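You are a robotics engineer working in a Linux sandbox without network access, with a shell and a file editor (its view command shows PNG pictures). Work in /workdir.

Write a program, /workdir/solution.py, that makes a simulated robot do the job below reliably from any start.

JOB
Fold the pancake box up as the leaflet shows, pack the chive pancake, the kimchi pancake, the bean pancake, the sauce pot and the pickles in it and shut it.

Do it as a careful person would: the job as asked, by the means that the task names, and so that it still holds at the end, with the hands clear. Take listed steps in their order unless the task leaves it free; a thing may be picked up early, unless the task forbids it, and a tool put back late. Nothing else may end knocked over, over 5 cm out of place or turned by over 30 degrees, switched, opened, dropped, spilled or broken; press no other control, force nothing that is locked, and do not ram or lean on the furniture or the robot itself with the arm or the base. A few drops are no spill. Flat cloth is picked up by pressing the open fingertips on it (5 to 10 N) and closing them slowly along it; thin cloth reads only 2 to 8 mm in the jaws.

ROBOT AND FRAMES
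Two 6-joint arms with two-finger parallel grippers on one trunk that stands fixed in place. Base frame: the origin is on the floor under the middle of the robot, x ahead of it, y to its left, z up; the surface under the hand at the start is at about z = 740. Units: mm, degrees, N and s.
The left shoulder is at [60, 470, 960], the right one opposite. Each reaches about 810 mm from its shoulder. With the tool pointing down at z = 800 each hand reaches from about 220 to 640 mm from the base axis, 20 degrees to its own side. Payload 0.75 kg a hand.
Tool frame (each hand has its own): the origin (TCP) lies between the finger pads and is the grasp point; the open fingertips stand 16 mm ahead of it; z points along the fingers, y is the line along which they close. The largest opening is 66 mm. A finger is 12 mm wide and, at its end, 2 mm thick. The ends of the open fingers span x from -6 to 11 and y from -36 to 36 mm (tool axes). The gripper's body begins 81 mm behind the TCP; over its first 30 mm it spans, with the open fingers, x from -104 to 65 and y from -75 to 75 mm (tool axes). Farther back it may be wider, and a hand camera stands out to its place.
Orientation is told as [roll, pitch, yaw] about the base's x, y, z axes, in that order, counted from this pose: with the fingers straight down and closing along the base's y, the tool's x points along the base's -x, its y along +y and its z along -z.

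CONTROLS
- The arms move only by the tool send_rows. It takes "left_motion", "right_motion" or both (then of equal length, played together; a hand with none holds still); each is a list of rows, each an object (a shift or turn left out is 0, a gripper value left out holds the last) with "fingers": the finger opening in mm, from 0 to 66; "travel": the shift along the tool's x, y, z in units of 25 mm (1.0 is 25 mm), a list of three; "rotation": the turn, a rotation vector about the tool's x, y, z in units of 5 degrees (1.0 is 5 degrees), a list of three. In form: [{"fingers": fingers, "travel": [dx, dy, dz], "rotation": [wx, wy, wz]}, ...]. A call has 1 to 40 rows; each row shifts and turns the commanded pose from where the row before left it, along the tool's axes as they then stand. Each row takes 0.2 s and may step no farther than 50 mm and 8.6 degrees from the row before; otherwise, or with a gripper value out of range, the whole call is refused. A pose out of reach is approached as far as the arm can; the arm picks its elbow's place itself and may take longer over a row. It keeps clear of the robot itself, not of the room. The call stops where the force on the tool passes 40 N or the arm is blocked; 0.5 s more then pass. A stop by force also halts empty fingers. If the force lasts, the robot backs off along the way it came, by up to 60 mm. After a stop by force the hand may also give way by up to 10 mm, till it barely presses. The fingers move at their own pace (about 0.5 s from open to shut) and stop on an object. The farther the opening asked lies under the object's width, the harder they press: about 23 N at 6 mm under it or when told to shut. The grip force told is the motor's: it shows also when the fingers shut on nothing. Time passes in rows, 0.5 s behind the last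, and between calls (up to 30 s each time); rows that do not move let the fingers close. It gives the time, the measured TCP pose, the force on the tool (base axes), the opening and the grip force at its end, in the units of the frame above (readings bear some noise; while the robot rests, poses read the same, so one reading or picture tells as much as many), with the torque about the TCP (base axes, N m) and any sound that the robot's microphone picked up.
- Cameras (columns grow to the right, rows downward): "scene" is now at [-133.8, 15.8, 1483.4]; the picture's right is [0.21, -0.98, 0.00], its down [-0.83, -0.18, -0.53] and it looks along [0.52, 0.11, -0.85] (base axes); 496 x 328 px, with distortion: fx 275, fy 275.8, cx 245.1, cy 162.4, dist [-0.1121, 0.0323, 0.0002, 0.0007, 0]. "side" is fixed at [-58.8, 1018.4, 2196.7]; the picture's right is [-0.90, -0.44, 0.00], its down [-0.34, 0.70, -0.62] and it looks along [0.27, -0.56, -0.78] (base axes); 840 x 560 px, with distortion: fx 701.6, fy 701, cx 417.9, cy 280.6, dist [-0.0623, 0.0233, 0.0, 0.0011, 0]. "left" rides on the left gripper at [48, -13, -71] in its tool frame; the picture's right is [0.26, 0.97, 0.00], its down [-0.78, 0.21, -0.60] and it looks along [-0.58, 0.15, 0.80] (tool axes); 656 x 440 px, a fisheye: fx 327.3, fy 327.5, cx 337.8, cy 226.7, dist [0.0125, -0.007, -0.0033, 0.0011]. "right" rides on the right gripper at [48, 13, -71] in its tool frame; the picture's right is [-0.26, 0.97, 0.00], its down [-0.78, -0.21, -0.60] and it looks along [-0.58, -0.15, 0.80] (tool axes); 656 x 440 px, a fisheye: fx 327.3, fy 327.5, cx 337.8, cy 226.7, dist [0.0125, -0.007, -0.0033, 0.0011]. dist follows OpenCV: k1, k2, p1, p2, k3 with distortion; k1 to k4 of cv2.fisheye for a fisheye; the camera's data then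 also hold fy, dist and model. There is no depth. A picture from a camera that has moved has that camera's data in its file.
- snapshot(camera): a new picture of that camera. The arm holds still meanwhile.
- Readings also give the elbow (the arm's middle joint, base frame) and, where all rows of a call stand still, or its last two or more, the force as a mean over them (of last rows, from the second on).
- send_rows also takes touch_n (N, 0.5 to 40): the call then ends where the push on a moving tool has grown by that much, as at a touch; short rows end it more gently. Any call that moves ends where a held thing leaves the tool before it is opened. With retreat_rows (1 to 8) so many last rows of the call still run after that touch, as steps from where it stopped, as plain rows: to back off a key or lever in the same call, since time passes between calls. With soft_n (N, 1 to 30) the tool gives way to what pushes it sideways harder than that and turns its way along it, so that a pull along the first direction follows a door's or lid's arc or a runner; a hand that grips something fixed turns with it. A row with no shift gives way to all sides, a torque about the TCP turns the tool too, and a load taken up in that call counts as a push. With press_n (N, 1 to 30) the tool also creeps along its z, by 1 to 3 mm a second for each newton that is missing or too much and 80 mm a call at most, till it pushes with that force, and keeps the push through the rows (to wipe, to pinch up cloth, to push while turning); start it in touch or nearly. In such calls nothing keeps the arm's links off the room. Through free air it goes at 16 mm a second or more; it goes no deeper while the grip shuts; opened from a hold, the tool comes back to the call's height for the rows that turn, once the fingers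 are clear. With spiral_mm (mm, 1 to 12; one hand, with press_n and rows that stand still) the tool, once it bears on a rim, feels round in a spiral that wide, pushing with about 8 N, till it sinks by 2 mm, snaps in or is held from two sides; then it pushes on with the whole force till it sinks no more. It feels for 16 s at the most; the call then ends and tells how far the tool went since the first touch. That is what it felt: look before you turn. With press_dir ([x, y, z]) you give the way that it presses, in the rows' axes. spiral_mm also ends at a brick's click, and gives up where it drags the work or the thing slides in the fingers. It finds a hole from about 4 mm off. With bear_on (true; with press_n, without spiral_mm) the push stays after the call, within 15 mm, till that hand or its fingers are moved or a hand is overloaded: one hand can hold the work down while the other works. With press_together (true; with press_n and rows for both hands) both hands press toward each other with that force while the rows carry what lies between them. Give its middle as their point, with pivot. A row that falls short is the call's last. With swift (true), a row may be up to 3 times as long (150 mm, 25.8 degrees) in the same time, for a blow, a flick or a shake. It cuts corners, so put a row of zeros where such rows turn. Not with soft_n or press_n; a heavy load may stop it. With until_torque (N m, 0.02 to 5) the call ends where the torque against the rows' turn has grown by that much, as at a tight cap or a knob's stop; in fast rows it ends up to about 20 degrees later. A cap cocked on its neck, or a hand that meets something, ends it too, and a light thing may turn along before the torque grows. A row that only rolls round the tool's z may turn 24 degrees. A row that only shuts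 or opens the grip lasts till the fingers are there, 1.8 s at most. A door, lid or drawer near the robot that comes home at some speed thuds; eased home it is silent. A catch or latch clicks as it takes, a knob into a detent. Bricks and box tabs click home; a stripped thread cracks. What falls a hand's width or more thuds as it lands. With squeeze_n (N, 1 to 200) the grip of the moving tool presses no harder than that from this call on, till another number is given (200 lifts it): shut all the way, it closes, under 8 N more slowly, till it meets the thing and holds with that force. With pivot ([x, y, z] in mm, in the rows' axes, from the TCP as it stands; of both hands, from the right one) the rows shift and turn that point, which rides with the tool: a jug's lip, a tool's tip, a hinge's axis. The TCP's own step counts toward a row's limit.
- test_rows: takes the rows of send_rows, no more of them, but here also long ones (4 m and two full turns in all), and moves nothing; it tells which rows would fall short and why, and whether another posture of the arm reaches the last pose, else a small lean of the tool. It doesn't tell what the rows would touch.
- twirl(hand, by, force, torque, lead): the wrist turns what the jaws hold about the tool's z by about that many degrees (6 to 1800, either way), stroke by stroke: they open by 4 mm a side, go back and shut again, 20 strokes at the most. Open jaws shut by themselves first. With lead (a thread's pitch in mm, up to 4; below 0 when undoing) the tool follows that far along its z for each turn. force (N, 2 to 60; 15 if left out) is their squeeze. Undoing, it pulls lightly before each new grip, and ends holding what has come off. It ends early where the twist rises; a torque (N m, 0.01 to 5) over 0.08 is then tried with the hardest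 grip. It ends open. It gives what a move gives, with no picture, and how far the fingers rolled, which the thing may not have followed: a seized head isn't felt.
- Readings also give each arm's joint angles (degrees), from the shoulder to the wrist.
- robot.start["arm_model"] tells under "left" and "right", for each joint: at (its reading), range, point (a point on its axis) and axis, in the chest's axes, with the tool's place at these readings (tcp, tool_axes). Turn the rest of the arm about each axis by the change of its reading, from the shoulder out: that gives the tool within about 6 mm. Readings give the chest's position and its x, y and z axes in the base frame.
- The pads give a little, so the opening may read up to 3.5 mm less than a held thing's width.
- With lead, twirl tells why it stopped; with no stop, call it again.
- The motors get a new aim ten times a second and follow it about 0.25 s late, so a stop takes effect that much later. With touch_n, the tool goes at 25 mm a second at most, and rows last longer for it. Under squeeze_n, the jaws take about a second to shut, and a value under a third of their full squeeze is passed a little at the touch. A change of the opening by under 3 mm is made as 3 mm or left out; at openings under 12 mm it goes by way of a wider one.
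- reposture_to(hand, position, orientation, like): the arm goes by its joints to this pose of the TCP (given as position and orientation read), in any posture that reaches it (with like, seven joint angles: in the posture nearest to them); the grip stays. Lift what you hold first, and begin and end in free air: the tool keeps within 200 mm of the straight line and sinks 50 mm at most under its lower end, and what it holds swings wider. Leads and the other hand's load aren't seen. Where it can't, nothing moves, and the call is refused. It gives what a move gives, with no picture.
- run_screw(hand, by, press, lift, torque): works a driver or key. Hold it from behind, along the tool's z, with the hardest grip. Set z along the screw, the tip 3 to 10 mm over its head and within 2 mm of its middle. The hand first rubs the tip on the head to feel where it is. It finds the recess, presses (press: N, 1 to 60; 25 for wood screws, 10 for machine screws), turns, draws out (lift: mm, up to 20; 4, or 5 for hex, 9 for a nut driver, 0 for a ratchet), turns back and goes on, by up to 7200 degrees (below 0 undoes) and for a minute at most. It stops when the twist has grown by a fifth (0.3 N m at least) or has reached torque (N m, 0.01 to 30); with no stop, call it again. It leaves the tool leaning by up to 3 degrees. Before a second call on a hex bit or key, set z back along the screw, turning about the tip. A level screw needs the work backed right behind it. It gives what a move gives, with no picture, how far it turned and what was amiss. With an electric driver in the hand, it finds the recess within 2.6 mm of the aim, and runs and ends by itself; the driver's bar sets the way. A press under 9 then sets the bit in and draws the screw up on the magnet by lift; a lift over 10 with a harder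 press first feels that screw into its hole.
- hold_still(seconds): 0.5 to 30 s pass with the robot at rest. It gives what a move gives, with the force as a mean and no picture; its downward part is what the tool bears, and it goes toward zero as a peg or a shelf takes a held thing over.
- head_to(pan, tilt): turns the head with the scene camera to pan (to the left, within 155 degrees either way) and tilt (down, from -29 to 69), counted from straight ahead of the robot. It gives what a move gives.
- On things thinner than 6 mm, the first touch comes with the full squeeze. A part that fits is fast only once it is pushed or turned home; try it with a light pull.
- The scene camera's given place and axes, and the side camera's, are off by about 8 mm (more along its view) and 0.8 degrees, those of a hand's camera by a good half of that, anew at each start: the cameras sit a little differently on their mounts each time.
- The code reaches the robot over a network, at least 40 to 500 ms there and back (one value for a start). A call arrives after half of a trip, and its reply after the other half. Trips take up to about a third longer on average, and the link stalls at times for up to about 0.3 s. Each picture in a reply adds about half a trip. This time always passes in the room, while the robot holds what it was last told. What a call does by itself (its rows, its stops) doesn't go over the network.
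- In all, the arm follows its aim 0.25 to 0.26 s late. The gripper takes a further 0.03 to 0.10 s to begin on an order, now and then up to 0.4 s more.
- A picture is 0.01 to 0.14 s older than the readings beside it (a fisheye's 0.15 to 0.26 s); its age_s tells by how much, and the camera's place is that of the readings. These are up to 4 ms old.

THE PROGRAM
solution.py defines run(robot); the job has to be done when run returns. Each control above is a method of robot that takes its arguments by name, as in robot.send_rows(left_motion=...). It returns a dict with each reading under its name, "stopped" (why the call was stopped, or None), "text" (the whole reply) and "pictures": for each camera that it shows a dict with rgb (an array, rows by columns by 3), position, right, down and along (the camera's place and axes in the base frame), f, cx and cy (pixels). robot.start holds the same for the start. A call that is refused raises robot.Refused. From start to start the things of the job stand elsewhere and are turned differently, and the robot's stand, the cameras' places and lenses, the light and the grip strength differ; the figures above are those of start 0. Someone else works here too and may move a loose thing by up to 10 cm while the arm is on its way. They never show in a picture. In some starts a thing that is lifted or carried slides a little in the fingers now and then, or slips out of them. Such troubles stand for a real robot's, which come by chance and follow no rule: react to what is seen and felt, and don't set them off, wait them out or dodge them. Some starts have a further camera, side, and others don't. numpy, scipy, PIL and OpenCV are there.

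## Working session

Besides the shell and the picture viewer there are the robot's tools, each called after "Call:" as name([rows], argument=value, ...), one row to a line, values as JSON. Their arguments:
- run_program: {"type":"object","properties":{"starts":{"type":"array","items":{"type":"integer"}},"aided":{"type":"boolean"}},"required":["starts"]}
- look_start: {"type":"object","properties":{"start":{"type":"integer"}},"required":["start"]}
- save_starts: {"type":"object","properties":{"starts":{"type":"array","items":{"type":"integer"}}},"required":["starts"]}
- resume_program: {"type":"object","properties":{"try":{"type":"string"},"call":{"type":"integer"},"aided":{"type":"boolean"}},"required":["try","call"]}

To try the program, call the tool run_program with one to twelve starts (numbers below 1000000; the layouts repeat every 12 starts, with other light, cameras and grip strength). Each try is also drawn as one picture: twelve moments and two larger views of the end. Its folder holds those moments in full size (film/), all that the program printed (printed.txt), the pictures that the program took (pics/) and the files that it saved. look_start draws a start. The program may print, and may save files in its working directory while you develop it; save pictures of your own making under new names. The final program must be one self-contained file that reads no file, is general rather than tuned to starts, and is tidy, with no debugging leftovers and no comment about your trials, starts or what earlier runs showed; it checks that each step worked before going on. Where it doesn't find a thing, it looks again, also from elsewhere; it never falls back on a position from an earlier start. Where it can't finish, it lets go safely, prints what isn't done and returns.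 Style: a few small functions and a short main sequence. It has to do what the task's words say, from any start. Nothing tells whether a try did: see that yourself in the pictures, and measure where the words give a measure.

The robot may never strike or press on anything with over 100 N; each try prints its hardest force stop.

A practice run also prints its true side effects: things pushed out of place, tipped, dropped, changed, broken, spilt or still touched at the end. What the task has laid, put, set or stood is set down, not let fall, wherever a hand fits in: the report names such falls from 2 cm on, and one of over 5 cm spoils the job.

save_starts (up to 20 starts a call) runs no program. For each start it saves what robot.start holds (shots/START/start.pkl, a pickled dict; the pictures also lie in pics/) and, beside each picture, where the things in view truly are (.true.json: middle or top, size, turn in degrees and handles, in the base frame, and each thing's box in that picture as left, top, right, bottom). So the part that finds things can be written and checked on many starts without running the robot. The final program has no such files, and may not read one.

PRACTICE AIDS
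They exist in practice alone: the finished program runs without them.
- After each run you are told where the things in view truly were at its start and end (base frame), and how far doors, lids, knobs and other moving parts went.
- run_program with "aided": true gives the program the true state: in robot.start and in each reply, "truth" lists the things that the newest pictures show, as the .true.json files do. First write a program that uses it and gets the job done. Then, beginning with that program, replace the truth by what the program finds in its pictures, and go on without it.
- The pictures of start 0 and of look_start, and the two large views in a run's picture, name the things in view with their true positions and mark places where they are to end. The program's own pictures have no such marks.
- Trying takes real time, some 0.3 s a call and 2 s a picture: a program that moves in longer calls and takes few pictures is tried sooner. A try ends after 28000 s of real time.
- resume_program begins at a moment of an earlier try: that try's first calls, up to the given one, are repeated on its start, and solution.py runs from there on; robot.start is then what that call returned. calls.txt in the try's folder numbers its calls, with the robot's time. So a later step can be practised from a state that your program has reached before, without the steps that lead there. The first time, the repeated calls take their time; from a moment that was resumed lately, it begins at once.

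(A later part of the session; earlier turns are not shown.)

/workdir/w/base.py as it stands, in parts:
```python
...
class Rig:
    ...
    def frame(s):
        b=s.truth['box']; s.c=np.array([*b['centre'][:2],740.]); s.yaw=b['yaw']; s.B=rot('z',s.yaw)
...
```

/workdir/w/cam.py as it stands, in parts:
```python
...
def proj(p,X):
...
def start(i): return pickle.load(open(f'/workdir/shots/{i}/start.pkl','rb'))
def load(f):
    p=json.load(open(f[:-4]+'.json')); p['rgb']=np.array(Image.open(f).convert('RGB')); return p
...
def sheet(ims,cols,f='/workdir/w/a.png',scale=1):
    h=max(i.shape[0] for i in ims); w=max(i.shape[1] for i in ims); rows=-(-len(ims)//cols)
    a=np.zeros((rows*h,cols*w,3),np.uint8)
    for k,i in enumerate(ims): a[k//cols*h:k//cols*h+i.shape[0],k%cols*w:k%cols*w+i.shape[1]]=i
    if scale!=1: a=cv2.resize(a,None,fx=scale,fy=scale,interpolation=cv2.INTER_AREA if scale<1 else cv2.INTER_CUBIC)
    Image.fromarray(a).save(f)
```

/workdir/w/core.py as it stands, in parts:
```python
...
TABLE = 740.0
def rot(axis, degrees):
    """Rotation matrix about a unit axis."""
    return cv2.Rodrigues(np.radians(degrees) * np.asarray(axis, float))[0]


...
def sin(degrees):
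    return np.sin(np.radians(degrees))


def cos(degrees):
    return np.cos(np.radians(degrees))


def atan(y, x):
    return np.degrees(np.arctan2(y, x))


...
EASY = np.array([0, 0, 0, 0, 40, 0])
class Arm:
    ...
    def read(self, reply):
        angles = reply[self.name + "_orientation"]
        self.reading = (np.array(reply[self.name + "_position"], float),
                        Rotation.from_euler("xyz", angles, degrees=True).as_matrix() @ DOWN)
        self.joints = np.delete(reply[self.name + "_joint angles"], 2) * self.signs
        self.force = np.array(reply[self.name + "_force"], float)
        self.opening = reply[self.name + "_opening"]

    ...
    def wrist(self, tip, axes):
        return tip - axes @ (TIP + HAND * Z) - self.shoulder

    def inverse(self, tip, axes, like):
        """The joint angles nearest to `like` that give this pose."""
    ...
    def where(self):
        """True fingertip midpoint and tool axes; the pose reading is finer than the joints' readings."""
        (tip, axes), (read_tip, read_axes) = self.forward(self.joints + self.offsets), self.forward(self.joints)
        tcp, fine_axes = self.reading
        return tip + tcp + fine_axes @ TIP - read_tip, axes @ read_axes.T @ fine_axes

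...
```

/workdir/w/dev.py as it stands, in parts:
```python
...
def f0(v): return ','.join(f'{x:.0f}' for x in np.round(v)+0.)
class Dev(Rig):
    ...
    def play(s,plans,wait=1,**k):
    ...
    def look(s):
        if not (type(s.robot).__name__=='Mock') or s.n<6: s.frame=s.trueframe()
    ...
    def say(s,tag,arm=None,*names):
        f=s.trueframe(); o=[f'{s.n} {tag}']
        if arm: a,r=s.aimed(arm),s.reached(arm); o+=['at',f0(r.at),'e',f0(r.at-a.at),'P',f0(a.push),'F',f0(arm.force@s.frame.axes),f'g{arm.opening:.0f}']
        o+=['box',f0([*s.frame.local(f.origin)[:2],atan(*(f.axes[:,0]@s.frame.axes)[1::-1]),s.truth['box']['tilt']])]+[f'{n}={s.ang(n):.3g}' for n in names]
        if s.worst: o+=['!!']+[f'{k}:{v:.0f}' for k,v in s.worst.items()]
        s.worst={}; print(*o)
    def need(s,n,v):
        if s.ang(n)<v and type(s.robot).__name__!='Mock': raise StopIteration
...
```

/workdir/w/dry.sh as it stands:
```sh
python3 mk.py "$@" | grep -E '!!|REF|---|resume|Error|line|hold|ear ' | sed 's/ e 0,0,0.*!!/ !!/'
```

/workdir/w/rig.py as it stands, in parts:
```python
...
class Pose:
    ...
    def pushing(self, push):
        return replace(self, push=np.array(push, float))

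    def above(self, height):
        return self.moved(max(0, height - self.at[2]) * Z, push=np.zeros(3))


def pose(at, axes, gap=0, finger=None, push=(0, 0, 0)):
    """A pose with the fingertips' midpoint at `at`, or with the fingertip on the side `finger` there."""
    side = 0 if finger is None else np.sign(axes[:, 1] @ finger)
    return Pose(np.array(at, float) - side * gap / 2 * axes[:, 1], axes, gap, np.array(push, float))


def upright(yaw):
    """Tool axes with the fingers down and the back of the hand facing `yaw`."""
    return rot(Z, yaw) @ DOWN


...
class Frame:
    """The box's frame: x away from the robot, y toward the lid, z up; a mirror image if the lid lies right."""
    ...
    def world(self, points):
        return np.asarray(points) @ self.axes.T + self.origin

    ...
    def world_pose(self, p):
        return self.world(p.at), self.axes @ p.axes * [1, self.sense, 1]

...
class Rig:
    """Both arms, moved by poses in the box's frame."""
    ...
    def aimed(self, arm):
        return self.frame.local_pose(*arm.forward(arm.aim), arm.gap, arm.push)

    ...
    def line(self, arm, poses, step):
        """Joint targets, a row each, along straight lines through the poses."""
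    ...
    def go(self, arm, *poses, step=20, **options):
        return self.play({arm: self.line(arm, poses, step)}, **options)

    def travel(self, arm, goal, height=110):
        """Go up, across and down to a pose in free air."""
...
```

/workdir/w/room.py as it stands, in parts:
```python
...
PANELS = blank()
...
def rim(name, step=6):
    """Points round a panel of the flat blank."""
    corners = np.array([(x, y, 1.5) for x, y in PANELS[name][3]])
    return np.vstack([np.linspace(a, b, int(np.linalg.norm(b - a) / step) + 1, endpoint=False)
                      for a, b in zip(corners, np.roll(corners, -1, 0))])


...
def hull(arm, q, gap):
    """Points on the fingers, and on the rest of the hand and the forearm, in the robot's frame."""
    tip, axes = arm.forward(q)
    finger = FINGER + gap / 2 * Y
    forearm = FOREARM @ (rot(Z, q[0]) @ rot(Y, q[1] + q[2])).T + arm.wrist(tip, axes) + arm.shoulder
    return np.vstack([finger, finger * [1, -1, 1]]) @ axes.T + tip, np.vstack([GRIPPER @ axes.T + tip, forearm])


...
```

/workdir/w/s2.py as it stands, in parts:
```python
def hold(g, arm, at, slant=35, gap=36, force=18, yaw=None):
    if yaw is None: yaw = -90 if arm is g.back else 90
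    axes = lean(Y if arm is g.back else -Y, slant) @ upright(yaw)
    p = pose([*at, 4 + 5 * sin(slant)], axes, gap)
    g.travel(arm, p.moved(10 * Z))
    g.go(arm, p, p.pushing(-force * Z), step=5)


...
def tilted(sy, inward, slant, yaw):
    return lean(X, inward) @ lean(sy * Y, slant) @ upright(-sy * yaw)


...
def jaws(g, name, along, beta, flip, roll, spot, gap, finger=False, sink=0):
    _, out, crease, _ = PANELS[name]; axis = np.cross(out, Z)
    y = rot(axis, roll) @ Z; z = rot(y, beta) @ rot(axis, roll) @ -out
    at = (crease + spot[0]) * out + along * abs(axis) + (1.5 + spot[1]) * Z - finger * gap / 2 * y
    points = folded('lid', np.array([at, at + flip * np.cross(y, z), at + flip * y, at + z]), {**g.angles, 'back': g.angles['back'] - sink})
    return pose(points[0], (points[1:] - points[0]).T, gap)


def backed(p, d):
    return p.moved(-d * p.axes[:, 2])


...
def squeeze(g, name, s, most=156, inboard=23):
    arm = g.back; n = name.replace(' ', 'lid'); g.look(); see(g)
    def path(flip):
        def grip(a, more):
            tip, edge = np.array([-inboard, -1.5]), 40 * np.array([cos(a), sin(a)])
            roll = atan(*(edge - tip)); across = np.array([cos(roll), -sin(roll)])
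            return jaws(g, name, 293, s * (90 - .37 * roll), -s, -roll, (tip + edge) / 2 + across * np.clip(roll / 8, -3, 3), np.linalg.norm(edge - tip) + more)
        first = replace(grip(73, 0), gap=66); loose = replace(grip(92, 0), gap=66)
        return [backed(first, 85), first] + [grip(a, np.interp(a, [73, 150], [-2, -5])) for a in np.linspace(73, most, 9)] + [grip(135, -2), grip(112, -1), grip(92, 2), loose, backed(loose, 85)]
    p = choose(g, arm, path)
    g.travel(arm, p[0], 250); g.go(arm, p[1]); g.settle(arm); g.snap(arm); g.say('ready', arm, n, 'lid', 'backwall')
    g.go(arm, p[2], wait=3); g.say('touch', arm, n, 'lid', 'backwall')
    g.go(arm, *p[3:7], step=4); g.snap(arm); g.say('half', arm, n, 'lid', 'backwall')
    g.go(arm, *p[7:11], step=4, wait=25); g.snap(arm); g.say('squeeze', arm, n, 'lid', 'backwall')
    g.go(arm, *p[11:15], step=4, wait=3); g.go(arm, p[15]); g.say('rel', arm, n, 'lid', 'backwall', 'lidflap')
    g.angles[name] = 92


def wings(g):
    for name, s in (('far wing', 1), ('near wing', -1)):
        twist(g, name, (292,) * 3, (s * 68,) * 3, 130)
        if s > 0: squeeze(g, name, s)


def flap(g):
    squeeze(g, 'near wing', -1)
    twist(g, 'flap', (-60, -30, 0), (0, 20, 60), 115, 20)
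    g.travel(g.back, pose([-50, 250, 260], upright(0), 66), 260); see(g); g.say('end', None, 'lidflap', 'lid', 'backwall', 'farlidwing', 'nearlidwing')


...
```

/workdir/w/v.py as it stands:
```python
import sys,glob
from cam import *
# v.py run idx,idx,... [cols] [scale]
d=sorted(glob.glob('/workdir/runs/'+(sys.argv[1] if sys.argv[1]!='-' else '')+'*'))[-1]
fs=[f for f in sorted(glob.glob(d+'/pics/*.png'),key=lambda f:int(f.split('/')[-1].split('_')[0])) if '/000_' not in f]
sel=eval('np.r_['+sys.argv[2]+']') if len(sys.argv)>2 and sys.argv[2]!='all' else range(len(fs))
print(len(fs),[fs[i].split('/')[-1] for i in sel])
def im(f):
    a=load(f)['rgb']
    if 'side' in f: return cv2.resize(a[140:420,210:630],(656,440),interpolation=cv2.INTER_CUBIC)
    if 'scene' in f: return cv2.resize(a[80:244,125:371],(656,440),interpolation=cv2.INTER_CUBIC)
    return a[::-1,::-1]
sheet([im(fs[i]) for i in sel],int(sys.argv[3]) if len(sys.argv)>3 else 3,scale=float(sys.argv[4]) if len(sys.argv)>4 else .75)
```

```bash
cd /workdir/w && cat cam.py && cat > lay.py <<'E'
import json,numpy as np,cv2
exec(open('core.py').read()+open('rig.py').read()+open('room.py').read())
import cam
ims=[]
for i in range(12):
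    T=json.load(open(f'../shots/{i}/pics/000_scene.true.json'))['things']+json.load(open(f'../shots/{i}/pics/000_side.true.json'))['things']
    p=cam.load(f'../shots/{i}/pics/000_side.png')
    xs,ys=np.meshgrid(np.arange(900,150,-3.),np.arange(700,-700,-3.),indexing='ij')
    uv=cam.proj(p,np.c_[xs.ravel(),ys.ravel(),np.full(xs.size,740.)]).reshape(*xs.shape,2).astype('f4')
    im=cv2.remap(p['rgb'],uv[...,0],uv[...,1],cv2.INTER_LINEAR)
    P=lambda w:np.c_[(700-w[:,1])/3,(900-w[:,0])/3].round().astype('i4')
    for xc in (445,375):
        f=Frame([xc,0 ],rot(Z,0 if abs(T[0]['yaw'])<90 else 180)@Y)
        for n in PANELS: cv2.polylines(im,[P(f.world(rim(n)))],True,(0,255,0) if xc>400 else (0,0,255),1)
    cv2.line(im,(0,100),(466,100),(255,255,0),1)
    cv2.putText(im,str(i),(5,20),0,.7,(255,255,255),2)
    ims.append(im)
cam.sheet(ims,3,scale=1)
E
python3 lay.py
```

```text
import numpy as np, cv2, pickle, json
from PIL import Image
np.set_printoptions(precision=1,suppress=True,linewidth=170)
def K(p): return np.array([[p['f'],0,p['cx']],[0,p.get('fy',p['f']),p['cy']],[0,0,1.]])
def axes(p): return np.array([p['right'],p['down'],p['along']],float).T
def rays(p,uv):
    uv=np.array(uv,float).reshape(-1,1,2); d=np.array(p['dist'],float)
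    n=(cv2.fisheye.undistortPoints(uv,K(p),d) if p['model']=='fisheye' else cv2.undistortPoints(uv,K(p),d)).reshape(-1,2)
    r=np.c_[n,np.ones(len(n))]@axes(p).T
    return r/np.linalg.norm(r,axis=1)[:,None]
def onz(p,uv,z=740):
    r=rays(p,uv); o=np.array(p['position'],float)
    return o+r*((z-o[2])/r[:,2])[:,None]
def proj(p,X):
    c=(np.array(X,float).reshape(-1,3)-np.array(p['position']))@axes(p); d=np.array(p['dist'],float)
    if p['model']=='fisheye':
        r=np.hypot(c[:,0],c[:,1])+1e-9; t=np.arctan2(r,c[:,2]); td=t*(1+d[0]*t**2+d[1]*t**4+d[2]*t**6+d[3]*t**8)
        x,y=c[:,0]/r*td,c[:,1]/r*td
    else:
        a,b=c[:,0]/c[:,2],c[:,1]/c[:,2]; r2=a*a+b*b; k=1+d[0]*r2+d[1]*r2**2+d[4]*r2**3
        x=a*k+2*d[2]*a*b+d[3]*(r2+2*a*a); y=b*k+d[2]*(r2+2*b*b)+2*d[3]*a*b
    return np.c_[x*p['f']+p['cx'],y*p['fy']+p['cy']]
def start(i): return pickle.load(open(f'/workdir/shots/{i}/start.pkl','rb'))
def load(f):
    p=json.load(open(f[:-4]+'.json')); p['rgb']=np.array(Image.open(f).convert('RGB')); return p
def tri(obs):
    A=np.zeros((3,3));b=np.zeros(3)
    for p,uv in obs:
        r=rays(p,uv)[0]; M=np.eye(3)-np.outer(r,r); A+=M; b+=M@np.array(p['position'])
    return np.linalg.solve(A,b)
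def sheet(ims,cols,f='/workdir/w/a.png',scale=1):
    h=max(i.shape[0] for i in ims); w=max(i.shape[1] for i in ims); rows=-(-len(ims)//cols)
    a=np.zeros((rows*h,cols*w,3),np.uint8)
    for k,i in enumerate(ims): a[k//cols*h:k//cols*h+i.shape[0],k%cols*w:k%cols*w+i.shape[1]]=i
    if scale!=1: a=cv2.resize(a,None,fx=scale,fy=scale,interpolation=cv2.INTER_AREA if scale<1 else cv2.INTER_CUBIC)
    Image.fromarray(a).save(f)
```

View /workdir/w/a.png

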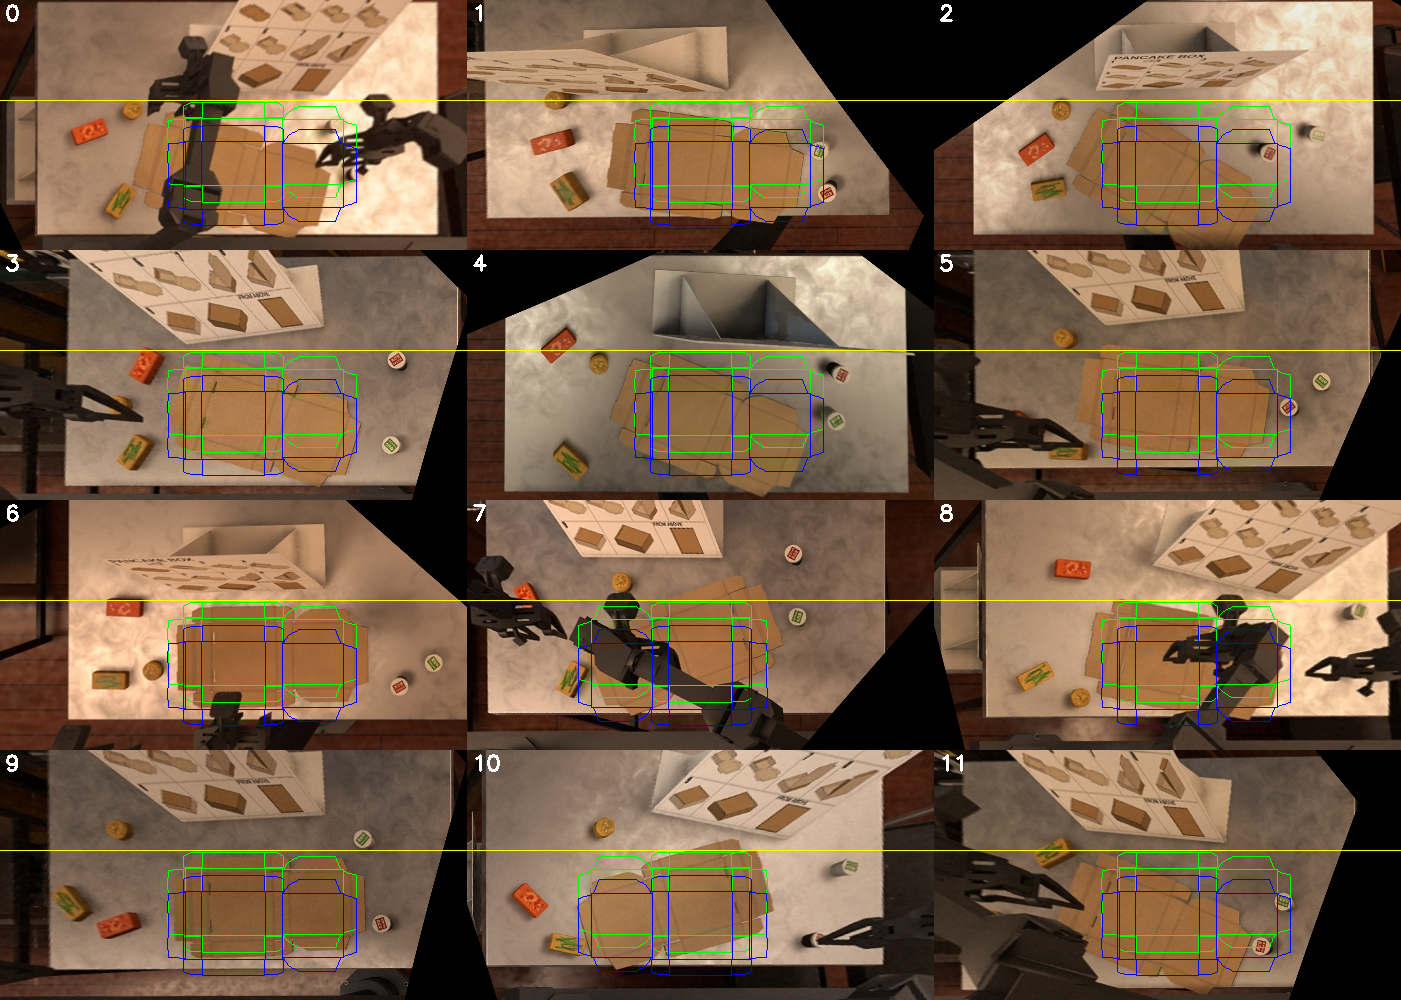

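```bash
cd /workdir/w
cat > scan.py <<'E'
import sys
exec(open('core.py').read()+open('rig.py').read()+open('room.py').read()+open('s2.py').read())
import pickle
class R: start=pickle.load(open('../shots/7/start.pkl','rb'))
g=Rig(R)
def why(arm,poses):
    out={}; last=None
    for p in poses:
        tip,axes=g.frame.world_pose(p); q=arm.inverse(tip,axes,EASY if last is None else last)
        f,b=hull(arm,q,p.gap); x,y,z=np.vstack([f,b]).T
        d=dict(reach=590-np.linalg.norm(arm.wrist(tip,axes)),q2=5*(69-q[1]),q4=2*(168-abs(q[3])),q5=3*min(123-q[4],q[4]+102),sing=2*(abs(q[4])-8),q6=2*(168-abs(q[5])),plat=np.hypot(np.maximum(x-175,0),np.maximum(z-833,0)).min()-40,leaf=np.where((abs(y)<330)&(z<1020),615+.4*(z-740)-x,99).min(),table=b[:,2].min()-760)
        for k,v in d.items(): out[k]=min(out.get(k,99),v)
        last=q
    k=min(out,key=out.get); return f'{k}{out[k]:.0f}'.ljust(9)
def tw(name,along,beta,flip,most,sink=0):
    gr=lambda a,gap=0:jaws(g,name,along,beta,flip,a,(27-sink/2)*np.array([cos(a),sin(a)]),gap,sink=sink*np.clip((a-55)/(most-55),0,1))
    return [backed(gr(0,60),50),gr(0,60)]+[gr(a) for a in np.linspace(0,most,10)]+[backed(gr(most-56),45)]
def sq(name,s):
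    def grip(a,gap):
        tip,edge=np.array([-23,-1.5]),40*np.array([cos(a),sin(a)]); roll=atan(*(edge-tip))
        return jaws(g,name,293,s*(90-.37*roll),-s,-roll,(tip+edge)/2,gap)
    return [backed(grip(73,66),85),grip(73,66)]+[grip(a,40) for a in np.linspace(73,156,7)]
if __name__=='__main__':
  for back,lid in((35,7),(46,14)):
    g.angles=dict(back=back,lid=lid); print('phi',back+lid)
    for xc,yc,yaw in [(x,y,w) for x in(390,420,450) for y in(-60,0) for w in(-15,0)]:
        g.frame=Frame([xc,yc],rot(Z,yaw)@Y); B=g.back
        print(xc,yc,yaw,'| far',why(B,tw('far wing',292,68,-1,130)),why(B,sq('far wing',1)),'near',why(B,tw('near wing',292,-68,1,130)),why(B,tw('near wing',292,-68,-1,130)),why(B,sq('near wing',-1)),'flap',*[why(B,tw('flap',-30,20,f,115,20+back+lid-42)) for f in(-1,1)])
E
python3 scan.py
```

```text
phi 42
390 -60 -15 | far reach-97  reach-27  near q6-13     sing46    q6-15     flap sing60    q6-16    
390 -60 0 | far leaf2     leaf69    near sing-5    sing-3    q6-22     flap sing29    q4-6     
390 0 -15 | far reach-84  leaf-20   near q62       sing60    q6-23     flap sing64    q6-12    
390 0 0 | far leaf10    leaf77    near plat4     plat11    q6-14     flap sing42    q67      
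420 -60 -15 | far reach-126 reach-57  near q6-15     sing50    q6-9      flap sing65    q6-14    
420 -60 0 | far leaf-28   leaf39    near sing2     sing5     q6-20     flap sing33    q4-5     
420 0 -15 | far reach-114 reach-50  near q60       sing63    q6-19     flap sing68    q6-16    
420 0 0 | far leaf-20   leaf47    near plat17    plat19    q6-20     flap sing45    q6-1     
450 -60 -15 | far reach-155 reach-86  near q6-18     sing55    q6-11     flap sing71    q6-13    
450 -60 0 | far leaf-41   leaf9     near sing9     sing11    q6-15     flap sing38    q4-9     
450 0 -15 | far reach-143 reach-80  near q6-3      sing67    q6-13     flap table72   q6-20    
450 0 0 | far leaf-50   leaf17    near plat17    sing26    q6-23     flap sing48    q6-7     
phi 60
390 -60 -15 | far reach-118 reach-47  near q6-21     sing31    q6-15     flap table60   q6-22    
390 -60 0 | far reach-24  reach53   near sing16    q69       q6-20     flap sing39    plat4    
390 0 -15 | far reach-97  reach-30  near q6-6      sing41    q6-17     flap table60   q6-8     
390 0 0 | far reach-7   reach67   near sing13    sing14    q6-18     flap sing44    plat4    
420 -60 -15 | far reach-145 reach-74  near q4-15     sing36    q6-16     flap table60   q6-23    
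420 -60 0 | far reach-51  reach26   near sing14    q612      q6-21     flap sing42    plat30   
420 0 -15 | far reach-125 reach-58  near q62       sing45    q6-16     flap table60   q6-13    
420 0 0 | far reach-35  reach39   near sing13    sing14    q6-23     flap sing47    q65      
450 -60 -15 | far reach-172 reach-102 near q6-18     sing41    q6-16     flap reach57   q6-21    
450 -60 0 | far reach-79  reach-1   near sing15    q615      q6-16     flap sing46    q628     
450 0 -15 | far reach-153 reach-86  near q6-4      sing49    q6-17     flap table60   q6-16    
450 0 0 | far reach-63  reach11   near sing15    sing17    q6-22     flap sing50    q6-2     
```

```bash
cd /workdir/w && python3 - <<'E'
import pickle,numpy as np
np.set_printoptions(precision=0,suppress=True,linewidth=170)
L=pickle.load(open('../runs/039_start7/log.pkl','rb'))
for r in L[:11]:
    b=[t for t in r.get('truth',[]) if t['name']=='pancake box']
    print(r['n'],r.get('t'),b and (b[0]['centre'],b[0]['yaw']),r.get('left_position'),r['q'][0],r['aim'][0],r.get('left_opening'),r.get('right_force'))
E
```

```text
0 589.7 ([468.0, -69.0, 741.0], 16.0) [282.2, 152.9, 936.2] [-52.  -5. 126.  -9.  31.  46.] [-52.  -5. 126.  -9.  31.  46.] 23.8 [-1.4, 0.0, 0.1]
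235 592.4 ([468.0, -69.0, 741.0], 16.0) [283.7, 153.3, 1004.3] [-52. -10. 117.  -7.  44.  39.] [-52. -10. 117.  -8.  44.  40.] 23.8 [-0.1, 0.1, -0.3]
236 601.0 ([468.0, -69.0, 741.0], 16.0) [269.0, 207.4, 1001.3] [ -44.  -29.  150.   82.  -12. -107.] [ -44.  -29.  150.   83.  -13. -108.] 65.4 [0.0, -0.3, 1.3]
237 602.6 ([468.0, -69.0, 741.0], 16.0) [268.3, 213.6, 1001.6] [ -40.  -30.  149.   92.  -18. -123.] [ -40.  -29.  150.   92.  -18. -123.] 65.4 [-0.6, -0.2, 0.2]
238 604.3 ([468.0, -69.0, 741.0], 16.0) [268.7, 214.0, 929.8] [-40. -15. 157.  40. -28. -67.] [-40. -14. 157.  42. -28. -69.] 65.4 [-0.5, -0.2, 1.2]
239 606.1 ([475.0, -80.0, 741.0], 17.0) [307.5, 149.0, 890.4] [-46.   6. 145.  23. -34. -53.] [-46.   7. 145.  23. -34. -53.] 65.4 [-1.4, -0.3, -0.1]
240 607.1 ([475.0, -80.0, 741.0], 17.0) [305.4, 149.6, 886.3] [-46.   7. 145.  23. -34. -53.] [-46.   7. 145.  23. -34. -53.] 65.4 [-0.4, -0.8, 0.4]
241 608.0 ([475.0, -80.0, 741.0], 17.0) [303.9, 149.7, 885.1] [-46.   7. 145.  23. -34. -53.] [-46.   7. 145.  23. -34. -53.] 65.4 [-1.2, 0.2, 0.8]
242 609.0 ([475.0, -80.0, 741.0], 17.0) [303.9, 150.0, 885.1] [-46.   7. 145.  23. -34. -53.] [-46.   7. 145.  23. -34. -53.] 65.4 [-0.7, 0.4, -0.2]
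243 None ([475.0, -80.0, 741.0], 17.0) None [-46.   7. 145.  23. -34. -53.] [-46.   7. 145.  23. -34. -53.] None None
244 610.8 ([476.0, -80.0, 742.0], 16.0) [303.8, 150.1, 885.0] [-46.   7. 145.  23. -34. -53.] [-46.   7. 145.  23. -34. -53.] 52.0 [-0.2, -0.3, 0.3]
```

```bash
cd /workdir/w
python3 - <<'E'
s=open('s2.py').read()
s=s.replace("return jaws(g, name, 293, s * (90 - .37 * roll), -s,","return jaws(g, name, 293, s * (90 - .37 * roll), -1,")
s=s.replace("first = replace(grip(73, 0), gap=66); loose = replace(grip(92, 0), gap=66)","first = loose = jaws(g, name, 293, s * 87, -1, -10, (-3, 20), 66)")
s=s.replace("g.go(arm, p[2], wait=3); g.say('touch'","g.go(arm, replace(p[2], gap=66), p[2], wait=3); g.say('touch'")
s=s.replace("def flap(g):\n    squeeze(g, 'near wing', -1)\n",'''def place(g, x, y, yaw, span=70):
    for attempt in range(3):
        g.look(); start = g.frame
        shift = np.array([x, y * start.sense, TABLE]) - start.origin
        turn = start.sense * yaw - atan(start.axes[1, 0], start.axes[0, 0]); print('   place', f0(shift), round(turn, 1))
        if np.linalg.norm(shift) < 6 and abs(turn) < 1.5: break
        spots = {g.front: pose([0, -65, 5], tilted(-1, -10, 12, 80), 0), g.back: pose([0, span, 5], tilted(1, -10, 15, 80), 0)}
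        for arm, p in spots.items():
            if attempt: g.go(arm, g.aimed(arm).above(15), p.above(15))
            else: g.travel(arm, p.above(15), 250 if arm is g.back else 100)
        g.play({arm: g.line(arm, [p, p.pushing(-8 * Z)], 4) for arm, p in spots.items()})
        plans = {arm: [] for arm in spots}
        for s in np.linspace(0, 1, int(np.linalg.norm(shift) / 6 + abs(turn)) + 2):
            g.frame = Frame(start.origin + s * shift, rot(Z, s * turn) @ start.axes[:, 1])
            for arm, p in spots.items():
                plans[arm].append((arm.inverse(*g.frame.world_pose(p), arm.aim), 0, -8 * Z))
        g.play(plans, wait=3); g.say('drag', g.back); g.say('drag', g.front)
    g.look()


def flap(g):
    place(g, 395, 0, 2)
    g.travel(g.back, pose([-50, 250, 260], upright(0), 66), 260)
    hold(g, g.front, (0, 0), 25, 50)
    squeeze(g, 'near wing', -1); g.need('nearlidwing', 80)
''')
open('s2.py','w').write(s)
E
python3 mk.py s2.py dry=7 | sed 's/ e 0,0,0.*!!/ !!/' | grep -E '!!|place|ear ' | tail -24; python3 mk.py s2.py resume=035:wings
```

```text
186 rel at 98,296,199 !! Bcard:2
   ear 292,-68,1 -15
191 grip at -124,245,128 !! Bplat:27
193 twist at -80,232,143 !! Bplat:32 Bcard:5
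195 rel at -109,248,187 !! Bcard:9
   place -51,69,0 -18.0
203 drag at 0,70,5 !! Breach:14 hands:1
   place 0,0,0 0.0
   ear -1 32
213 ready at -94,233,143 !! hands:1
218 squeeze at -65,242,133 !! Bcard:6
220 rel at -98,296,199 !! Bcard:8
   ear -30,20,-1 45
227 twist at -30,301,94 !! Bcard:1
229 rel at -45,266,206 !! Bcard:2
239 half at -44,49,222 !! Bcard:9
248 fork at 35,-75,94 !! hands:20
249 stop at 0,100,36 !! hands:24 Bcard:0
251 push at 35,-65,90 !! Bcard:2
253 in at 35,-70,67 !! Bcard:2
255 away at 35,-81,73 !! Bcard:2
256 press at 35,-83,52 !! Bcard:2
257 press at 35,-83,52 !! Bcard:2
265 end at -20,-200,130 !! Bcard:2
resume 035_start7 call 234
```

```bash
cd /workdir/w && python3 - <<'E'
s=open('s2.py').read()
s=s.replace("pose([0, -65, 5], tilted(-1, -10, 12, 80), 0), g.back: pose([0, span, 5], tilted(1, -10, 15, 80), 0)","pose([55, -45, 5], tilted(-1, -5, 15, 0), 0), g.back: pose([-55, 55, 5], tilted(1, -10, 15, 0), 0)")
open('s2.py','w').write(s)
E
python3 mk.py s2.py dry=7 | sed 's/ e 0,0,0.*!!/ !!/' | grep -E '!!|place|ear ' | tail -20 | head -8; python3 mk.py s2.py resume=035:wings
```

```text
193 twist at -80,232,143 !! Bplat:32 Bcard:5
195 rel at -109,248,187 !! Bcard:9
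   place -51,69,0 -18.0
203 drag at -55,55,5 !! Breach:15
   place 0,0,0 0.0
   ear -1 32
218 squeeze at -65,242,133 !! Bcard:6
220 rel at -98,296,199 !! Bcard:8
resume 035_start7 call 234
```

Call:
resume_program(try="035_start7", call=234, aided=true)

```text
start 7: the program ran to its end; ended at 804 s after 85 calls; force stops 0; side effects: none; picture: runs/040_start7/film.png
truly, at the start (base frame, mm): pancake box middle [477.0, -37.0, 741.0], turned 20.0 degrees; chive pancake middle [349.0, 373.0, 748.0], turned -29.0 degrees; pancake box inside top [476.0, -35.0, 743.0], turned 20.0 degrees; kimchi pancake middle [580.0, 500.0, 748.0], turned -153.0 degrees; bean pancake middle [636.0, 223.0, 748.0], turned -170.0 degrees; sauce pot middle [712.0, -292.0, 752.0], turned 151.0 degrees; pickles middle [528.0, -303.0, 752.0], turned 162.0 degrees; pancake box lid flap middle [356.0, 289.0, 741.0], turned to 0.0 degrees (shut 90.0, open 0.0); pancake box lid middle [395.0, 185.0, 741.0], turned to 0.0 degrees (shut 90.0, open 0.0); pancake box right lid wing middle [502.0, 228.0, 741.0], turned to 0.0 degrees (shut 90.0, open 0.0); pancake box left lid wing middle [285.0, 148.0, 741.0], turned to 0.0 degrees (shut 90.0, open 0.0); pancake box back wall middle [435.0, 77.0, 741.0], turned to -0.0 degrees (shut 90.0, open 0.0); pancake box left side middle [359.0, -80.0, 741.0], turned to 0.0 degrees (shut 90.0, open 0.0); pancake box right back ear middle [553.0, 120.0, 741.0], turned to 0.0 degrees (shut 90.0, open 0.0); pancake box left back ear middle [317.0, 32.0, 741.0], turned to 0.0 degrees (shut 90.0, open 0.0); pancake box left front ear middle [401.0, -195.0, 741.0], turned to -0.0 degrees (shut 90.0, open 0.0)
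truly, at the end (base frame, mm): chive pancake middle [349.0, 373.0, 748.0], turned -29.0 degrees; kimchi pancake middle [580.0, 500.0, 748.0], turned -153.0 degrees; bean pancake middle [636.0, 223.0, 748.0], turned -170.0 degrees; sauce pot middle [712.0, -292.0, 752.0], turned 151.0 degrees; pickles middle [528.0, -303.0, 752.0], turned 162.0 degrees; pancake box wall top middle [398.0, -131.0, 790.0], turned to 84.3 degrees (shut 90.0, open 0.0); pancake box front wall middle [399.0, -134.0, 766.0], turned to 89.4 degrees (shut 90.0, open 0.0); pancake box inner wall middle [398.0, -127.0, 767.0], turned to 94.8 degrees (shut 90.0, open 0.0); pancake box back wall middle [364.0, 57.0, 766.0], turned to 87.5 degrees (shut 90.0, open 0.0); pancake box lid flap middle [397.0, -123.0, 763.0], turned to 85.2 degrees (shut 90.0, open 0.0); pancake box lid middle [380.0, -32.0, 786.0], turned to 94.5 degrees (shut 90.0, open 0.0); pancake box left side middle [281.0, -57.0, 766.0], turned to 89.6 degrees (shut 90.0, open 0.0); pancake box left lid wing middle [285.0, -52.0, 767.0], turned to 87.8 degrees (shut 90.0, open 0.0); pancake box right side middle [481.0, -21.0, 766.0], turned to 90.0 degrees (shut 90.0, open 0.0)
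truly, parts that move: pancake box lid flap turns from 90 (shut) to 0 (open) degrees: 0 at the start, -7.7 to 114 on the way, 85.2 at the end; pancake box lid turns from 90 (shut) to 0 (open) degrees: 0 at the start, 0 to 94.5 on the way, 94.5 at the end; pancake box right lid wing turns from 90 (shut) to 0 (open) degrees: 0 at the start, 0 to 87.8 on the way, 87.8 at the end; pancake box left lid wing turns from 90 (shut) to 0 (open) degrees: 0 at the start, 0 to 164.7 on the way, 87.8 at the end; pancake box back wall turns from 90 (shut) to 0 (open) degrees: -0 at the start, -0 to 90.6 on the way, 87.5 at the end; pancake box left side turns from 90 (shut) to 0 (open) degrees: 0 at the start, 0 to 89.6 on the way, 89.6 at the end; pancake box right back ear turns from 90 (shut) to 0 (open) degrees: 0 at the start, 0 to 94.5 on the way, 89.4 at the end; pancake box left back ear turns from 90 (shut) to 0 (open) degrees: 0 at the start, 0 to 95.5 on the way, 91.9 at the end
g66 box -7,-3,2,0 nearlidwing=nan lid=nan backwall=29.4 lidflap=-0.5
   lid at 29.4 5.4
   ear -30,20,-1 43
276 grip at -29,302,140 e 1,-1,0 P 0,0,0 F -4,0,3 g2 box 1,0,0,0 lidflap=-0.3 lid=nan backwall=29.3
278 twist at -29,308,68 e 1,-3,-1 P 0,0,0 F -3,4,2 g2 box 2,-1,1,1 lidflap=114 lid=6.9 backwall=nan
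280 rel at -44,289,183 e 1,0,-1 P 0,0,0 F 0,0,-4 g24 box 0,-2,1,0 lidflap=60 lid=nan backwall=20.3
   lid at 20.3 7
282 end box 0,-2,1,0 lidflap=60 lid=nan backwall=20.3 farlidwing=nan nearlidwing=nan
282 == flap box 0,-2,1,0
   lid at 20.3 7
293 half at -42,51,228 e 2,2,6 P 0,0,0 F -4,7,0 g66 box 0,0,0,0 lid=17.8 backwall=nan lidflap=59.9 farlidwing=87.5 nearlidwing=87.3
294 at110 at -41,25,221 e 3,2,5 P 0,0,0 F -3,5,0 g66 box 0,0,0,0 lid=18.2 backwall=nan lidflap=59.9 farlidwing=87.5 nearlidwing=87.3
295 at120 at -41,0,211 e 3,1,6 P 0,0,0 F -5,6,1 g66 box 0,0,0,0 lid=28.1 backwall=nan lidflap=59.9 farlidwing=87.5 nearlidwing=87.3
296 at130 at -41,-21,197 e 3,1,7 P 0,0,0 F -4,7,0 g66 box 0,1,0,0 lid=37.4 backwall=nan lidflap=59.9 farlidwing=87.5 nearlidwing=87.3
297 at140 at -41,-42,179 e 3,0,7 P 0,0,0 F -4,7,1 g66 box 0,1,0,0 lid=47.7 backwall=nan lidflap=59.9 farlidwing=87.5 nearlidwing=87.3
300 low at -41,-48,100 e -1,0,3 P 0,0,-3 F 0,-1,2 g0 box -5,-19,5,0 lid=68.6 backwall=nan lidflap=59.8 farlidwing=87.8 nearlidwing=87.3
300 == lid_down box -5,-19,5,0
302 fork at 35,-80,92 e 0,-5,-1 P 0,0,0 F -1,-1,2 g51 box -6,15,7,0 lid=75 backwall=90.6 lidflap=59.8 farlidwing=87.8 nearlidwing=87.3
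303 stop at 2,97,44 e 2,-3,8 P 0,-2,0 F -3,5,1 g0 box -3,-2,7,0 lid=73.6 backwall=90.6 lidflap=59.8 farlidwing=87.8 nearlidwing=87.3
305 push at 36,-64,93 e 1,0,3 P 0,6,0 F 8,1,-1 g33 box 0,-2,8,0 lid=74.8 backwall=88.1 lidflap=102 farlidwing=87.8 nearlidwing=87.3
307 in at 34,-69,67 e -1,1,-1 P 0,5,-2 F 2,-3,3 g36 box -2,-2,7,0 lid=83.7 backwall=88.3 lidflap=96.1 farlidwing=87.8 nearlidwing=87.4
309 away at 35,-81,71 e 0,-1,-2 P 0,0,-3 F -3,-2,2 g52 box 0,-10,6,0 lid=85.7 backwall=86.7 lidflap=90.5 farlidwing=87.8 nearlidwing=87.4
310 press at 33,-85,48 e -2,-3,-5 P 0,0,-5 F 1,1,3 g52 box -1,-11,6,0 lid=93.9 backwall=87.8 lidflap=85.9 farlidwing=87.8 nearlidwing=87.8
311 press at 33,-86,46 e -2,-3,-6 P 0,0,-15 F 2,1,15 g52 box -1,-12,5,0 lid=94.4 backwall=87.7 lidflap=85.4 farlidwing=87.8 nearlidwing=87.8
319 end at -15,-193,149 e 5,7,19 P 0,0,0 F 6,3,-1 g66 box -2,-12,5,0 lid=94.5 backwall=87.5 lidflap=85.2 farlidwing=nan nearlidwing=87.8
319 == tuck box -2,-12,5,0
```

```bash
cd /workdir/w && head -18 ../runs/040*/printed.txt;  python3 v.py 040 -8:0 4 0.55
```

```text
   place -72,69,0 -14.0
242 drag at -55,56,5 e 0,1,0 P 0,0,-8 F 4,-7,0 g0 box 1,-6,-4,0
242 drag at 62,-39,22 e 7,6,17 P 0,0,-8 F 10,8,-4 g0 box 1,-6,-4,0
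   place -1,6,0 4.0
246 drag at -51,58,5 e 4,3,0 P 0,0,-8 F 4,-6,-2 g0 box -4,-1,-5,0
246 drag at 63,-40,24 e 8,5,19 P 0,0,-8 F -8,-7,2 g0 box -4,-1,-5,0
   place 4,1,0 5.0
250 drag at -51,59,5 e 4,4,0 P 0,0,-8 F -4,7,7 g0 box -3,-2,-5,0
250 drag at 63,-38,24 e 8,7,19 P 0,0,-8 F -7,-6,1 g0 box -3,-2,-5,0
   lid at 28.8 6.2
   ear -1 31
263 ready at -95,248,126 e -1,-1,0 P 0,0,0 F 2,0,2 g66 box 0,0,0,0 nearlidwing=67.6 lid=6.2 backwall=nan
264 touch at -95,249,124 e -1,-2,0 P 0,0,0 F 2,0,2 g53 box -2,0,0,1 nearlidwing=71 lid=6 backwall=nan
266 half at -75,252,125 e 3,1,1 P 0,0,0 F -3,1,2 g37 box -5,-1,-2,1 nearlidwing=116 lid=4.9 backwall=nan
268 squeeze at -63,257,115 e 2,0,0 P 0,0,0 F -2,1,2 g20 box -9,-4,-2,1 nearlidwing=165 lid=2.1 backwall=nan
270 rel at -100,317,175 e -1,-2,1 P 0,0,0 F 0,-1,-4 g66 box -7,-3,2,0 nearlidwing=nan lid=nan backwall=29.4 lidflap=-0.5
   lid at 29.4 5.4
   ear -30,20,-1 43
13 ['357_scene.png', '359_side.png', '362_scene.png', '364_scene.png', '366_right.png', '374_right.png', '375_side.png', '376_left.png']
```

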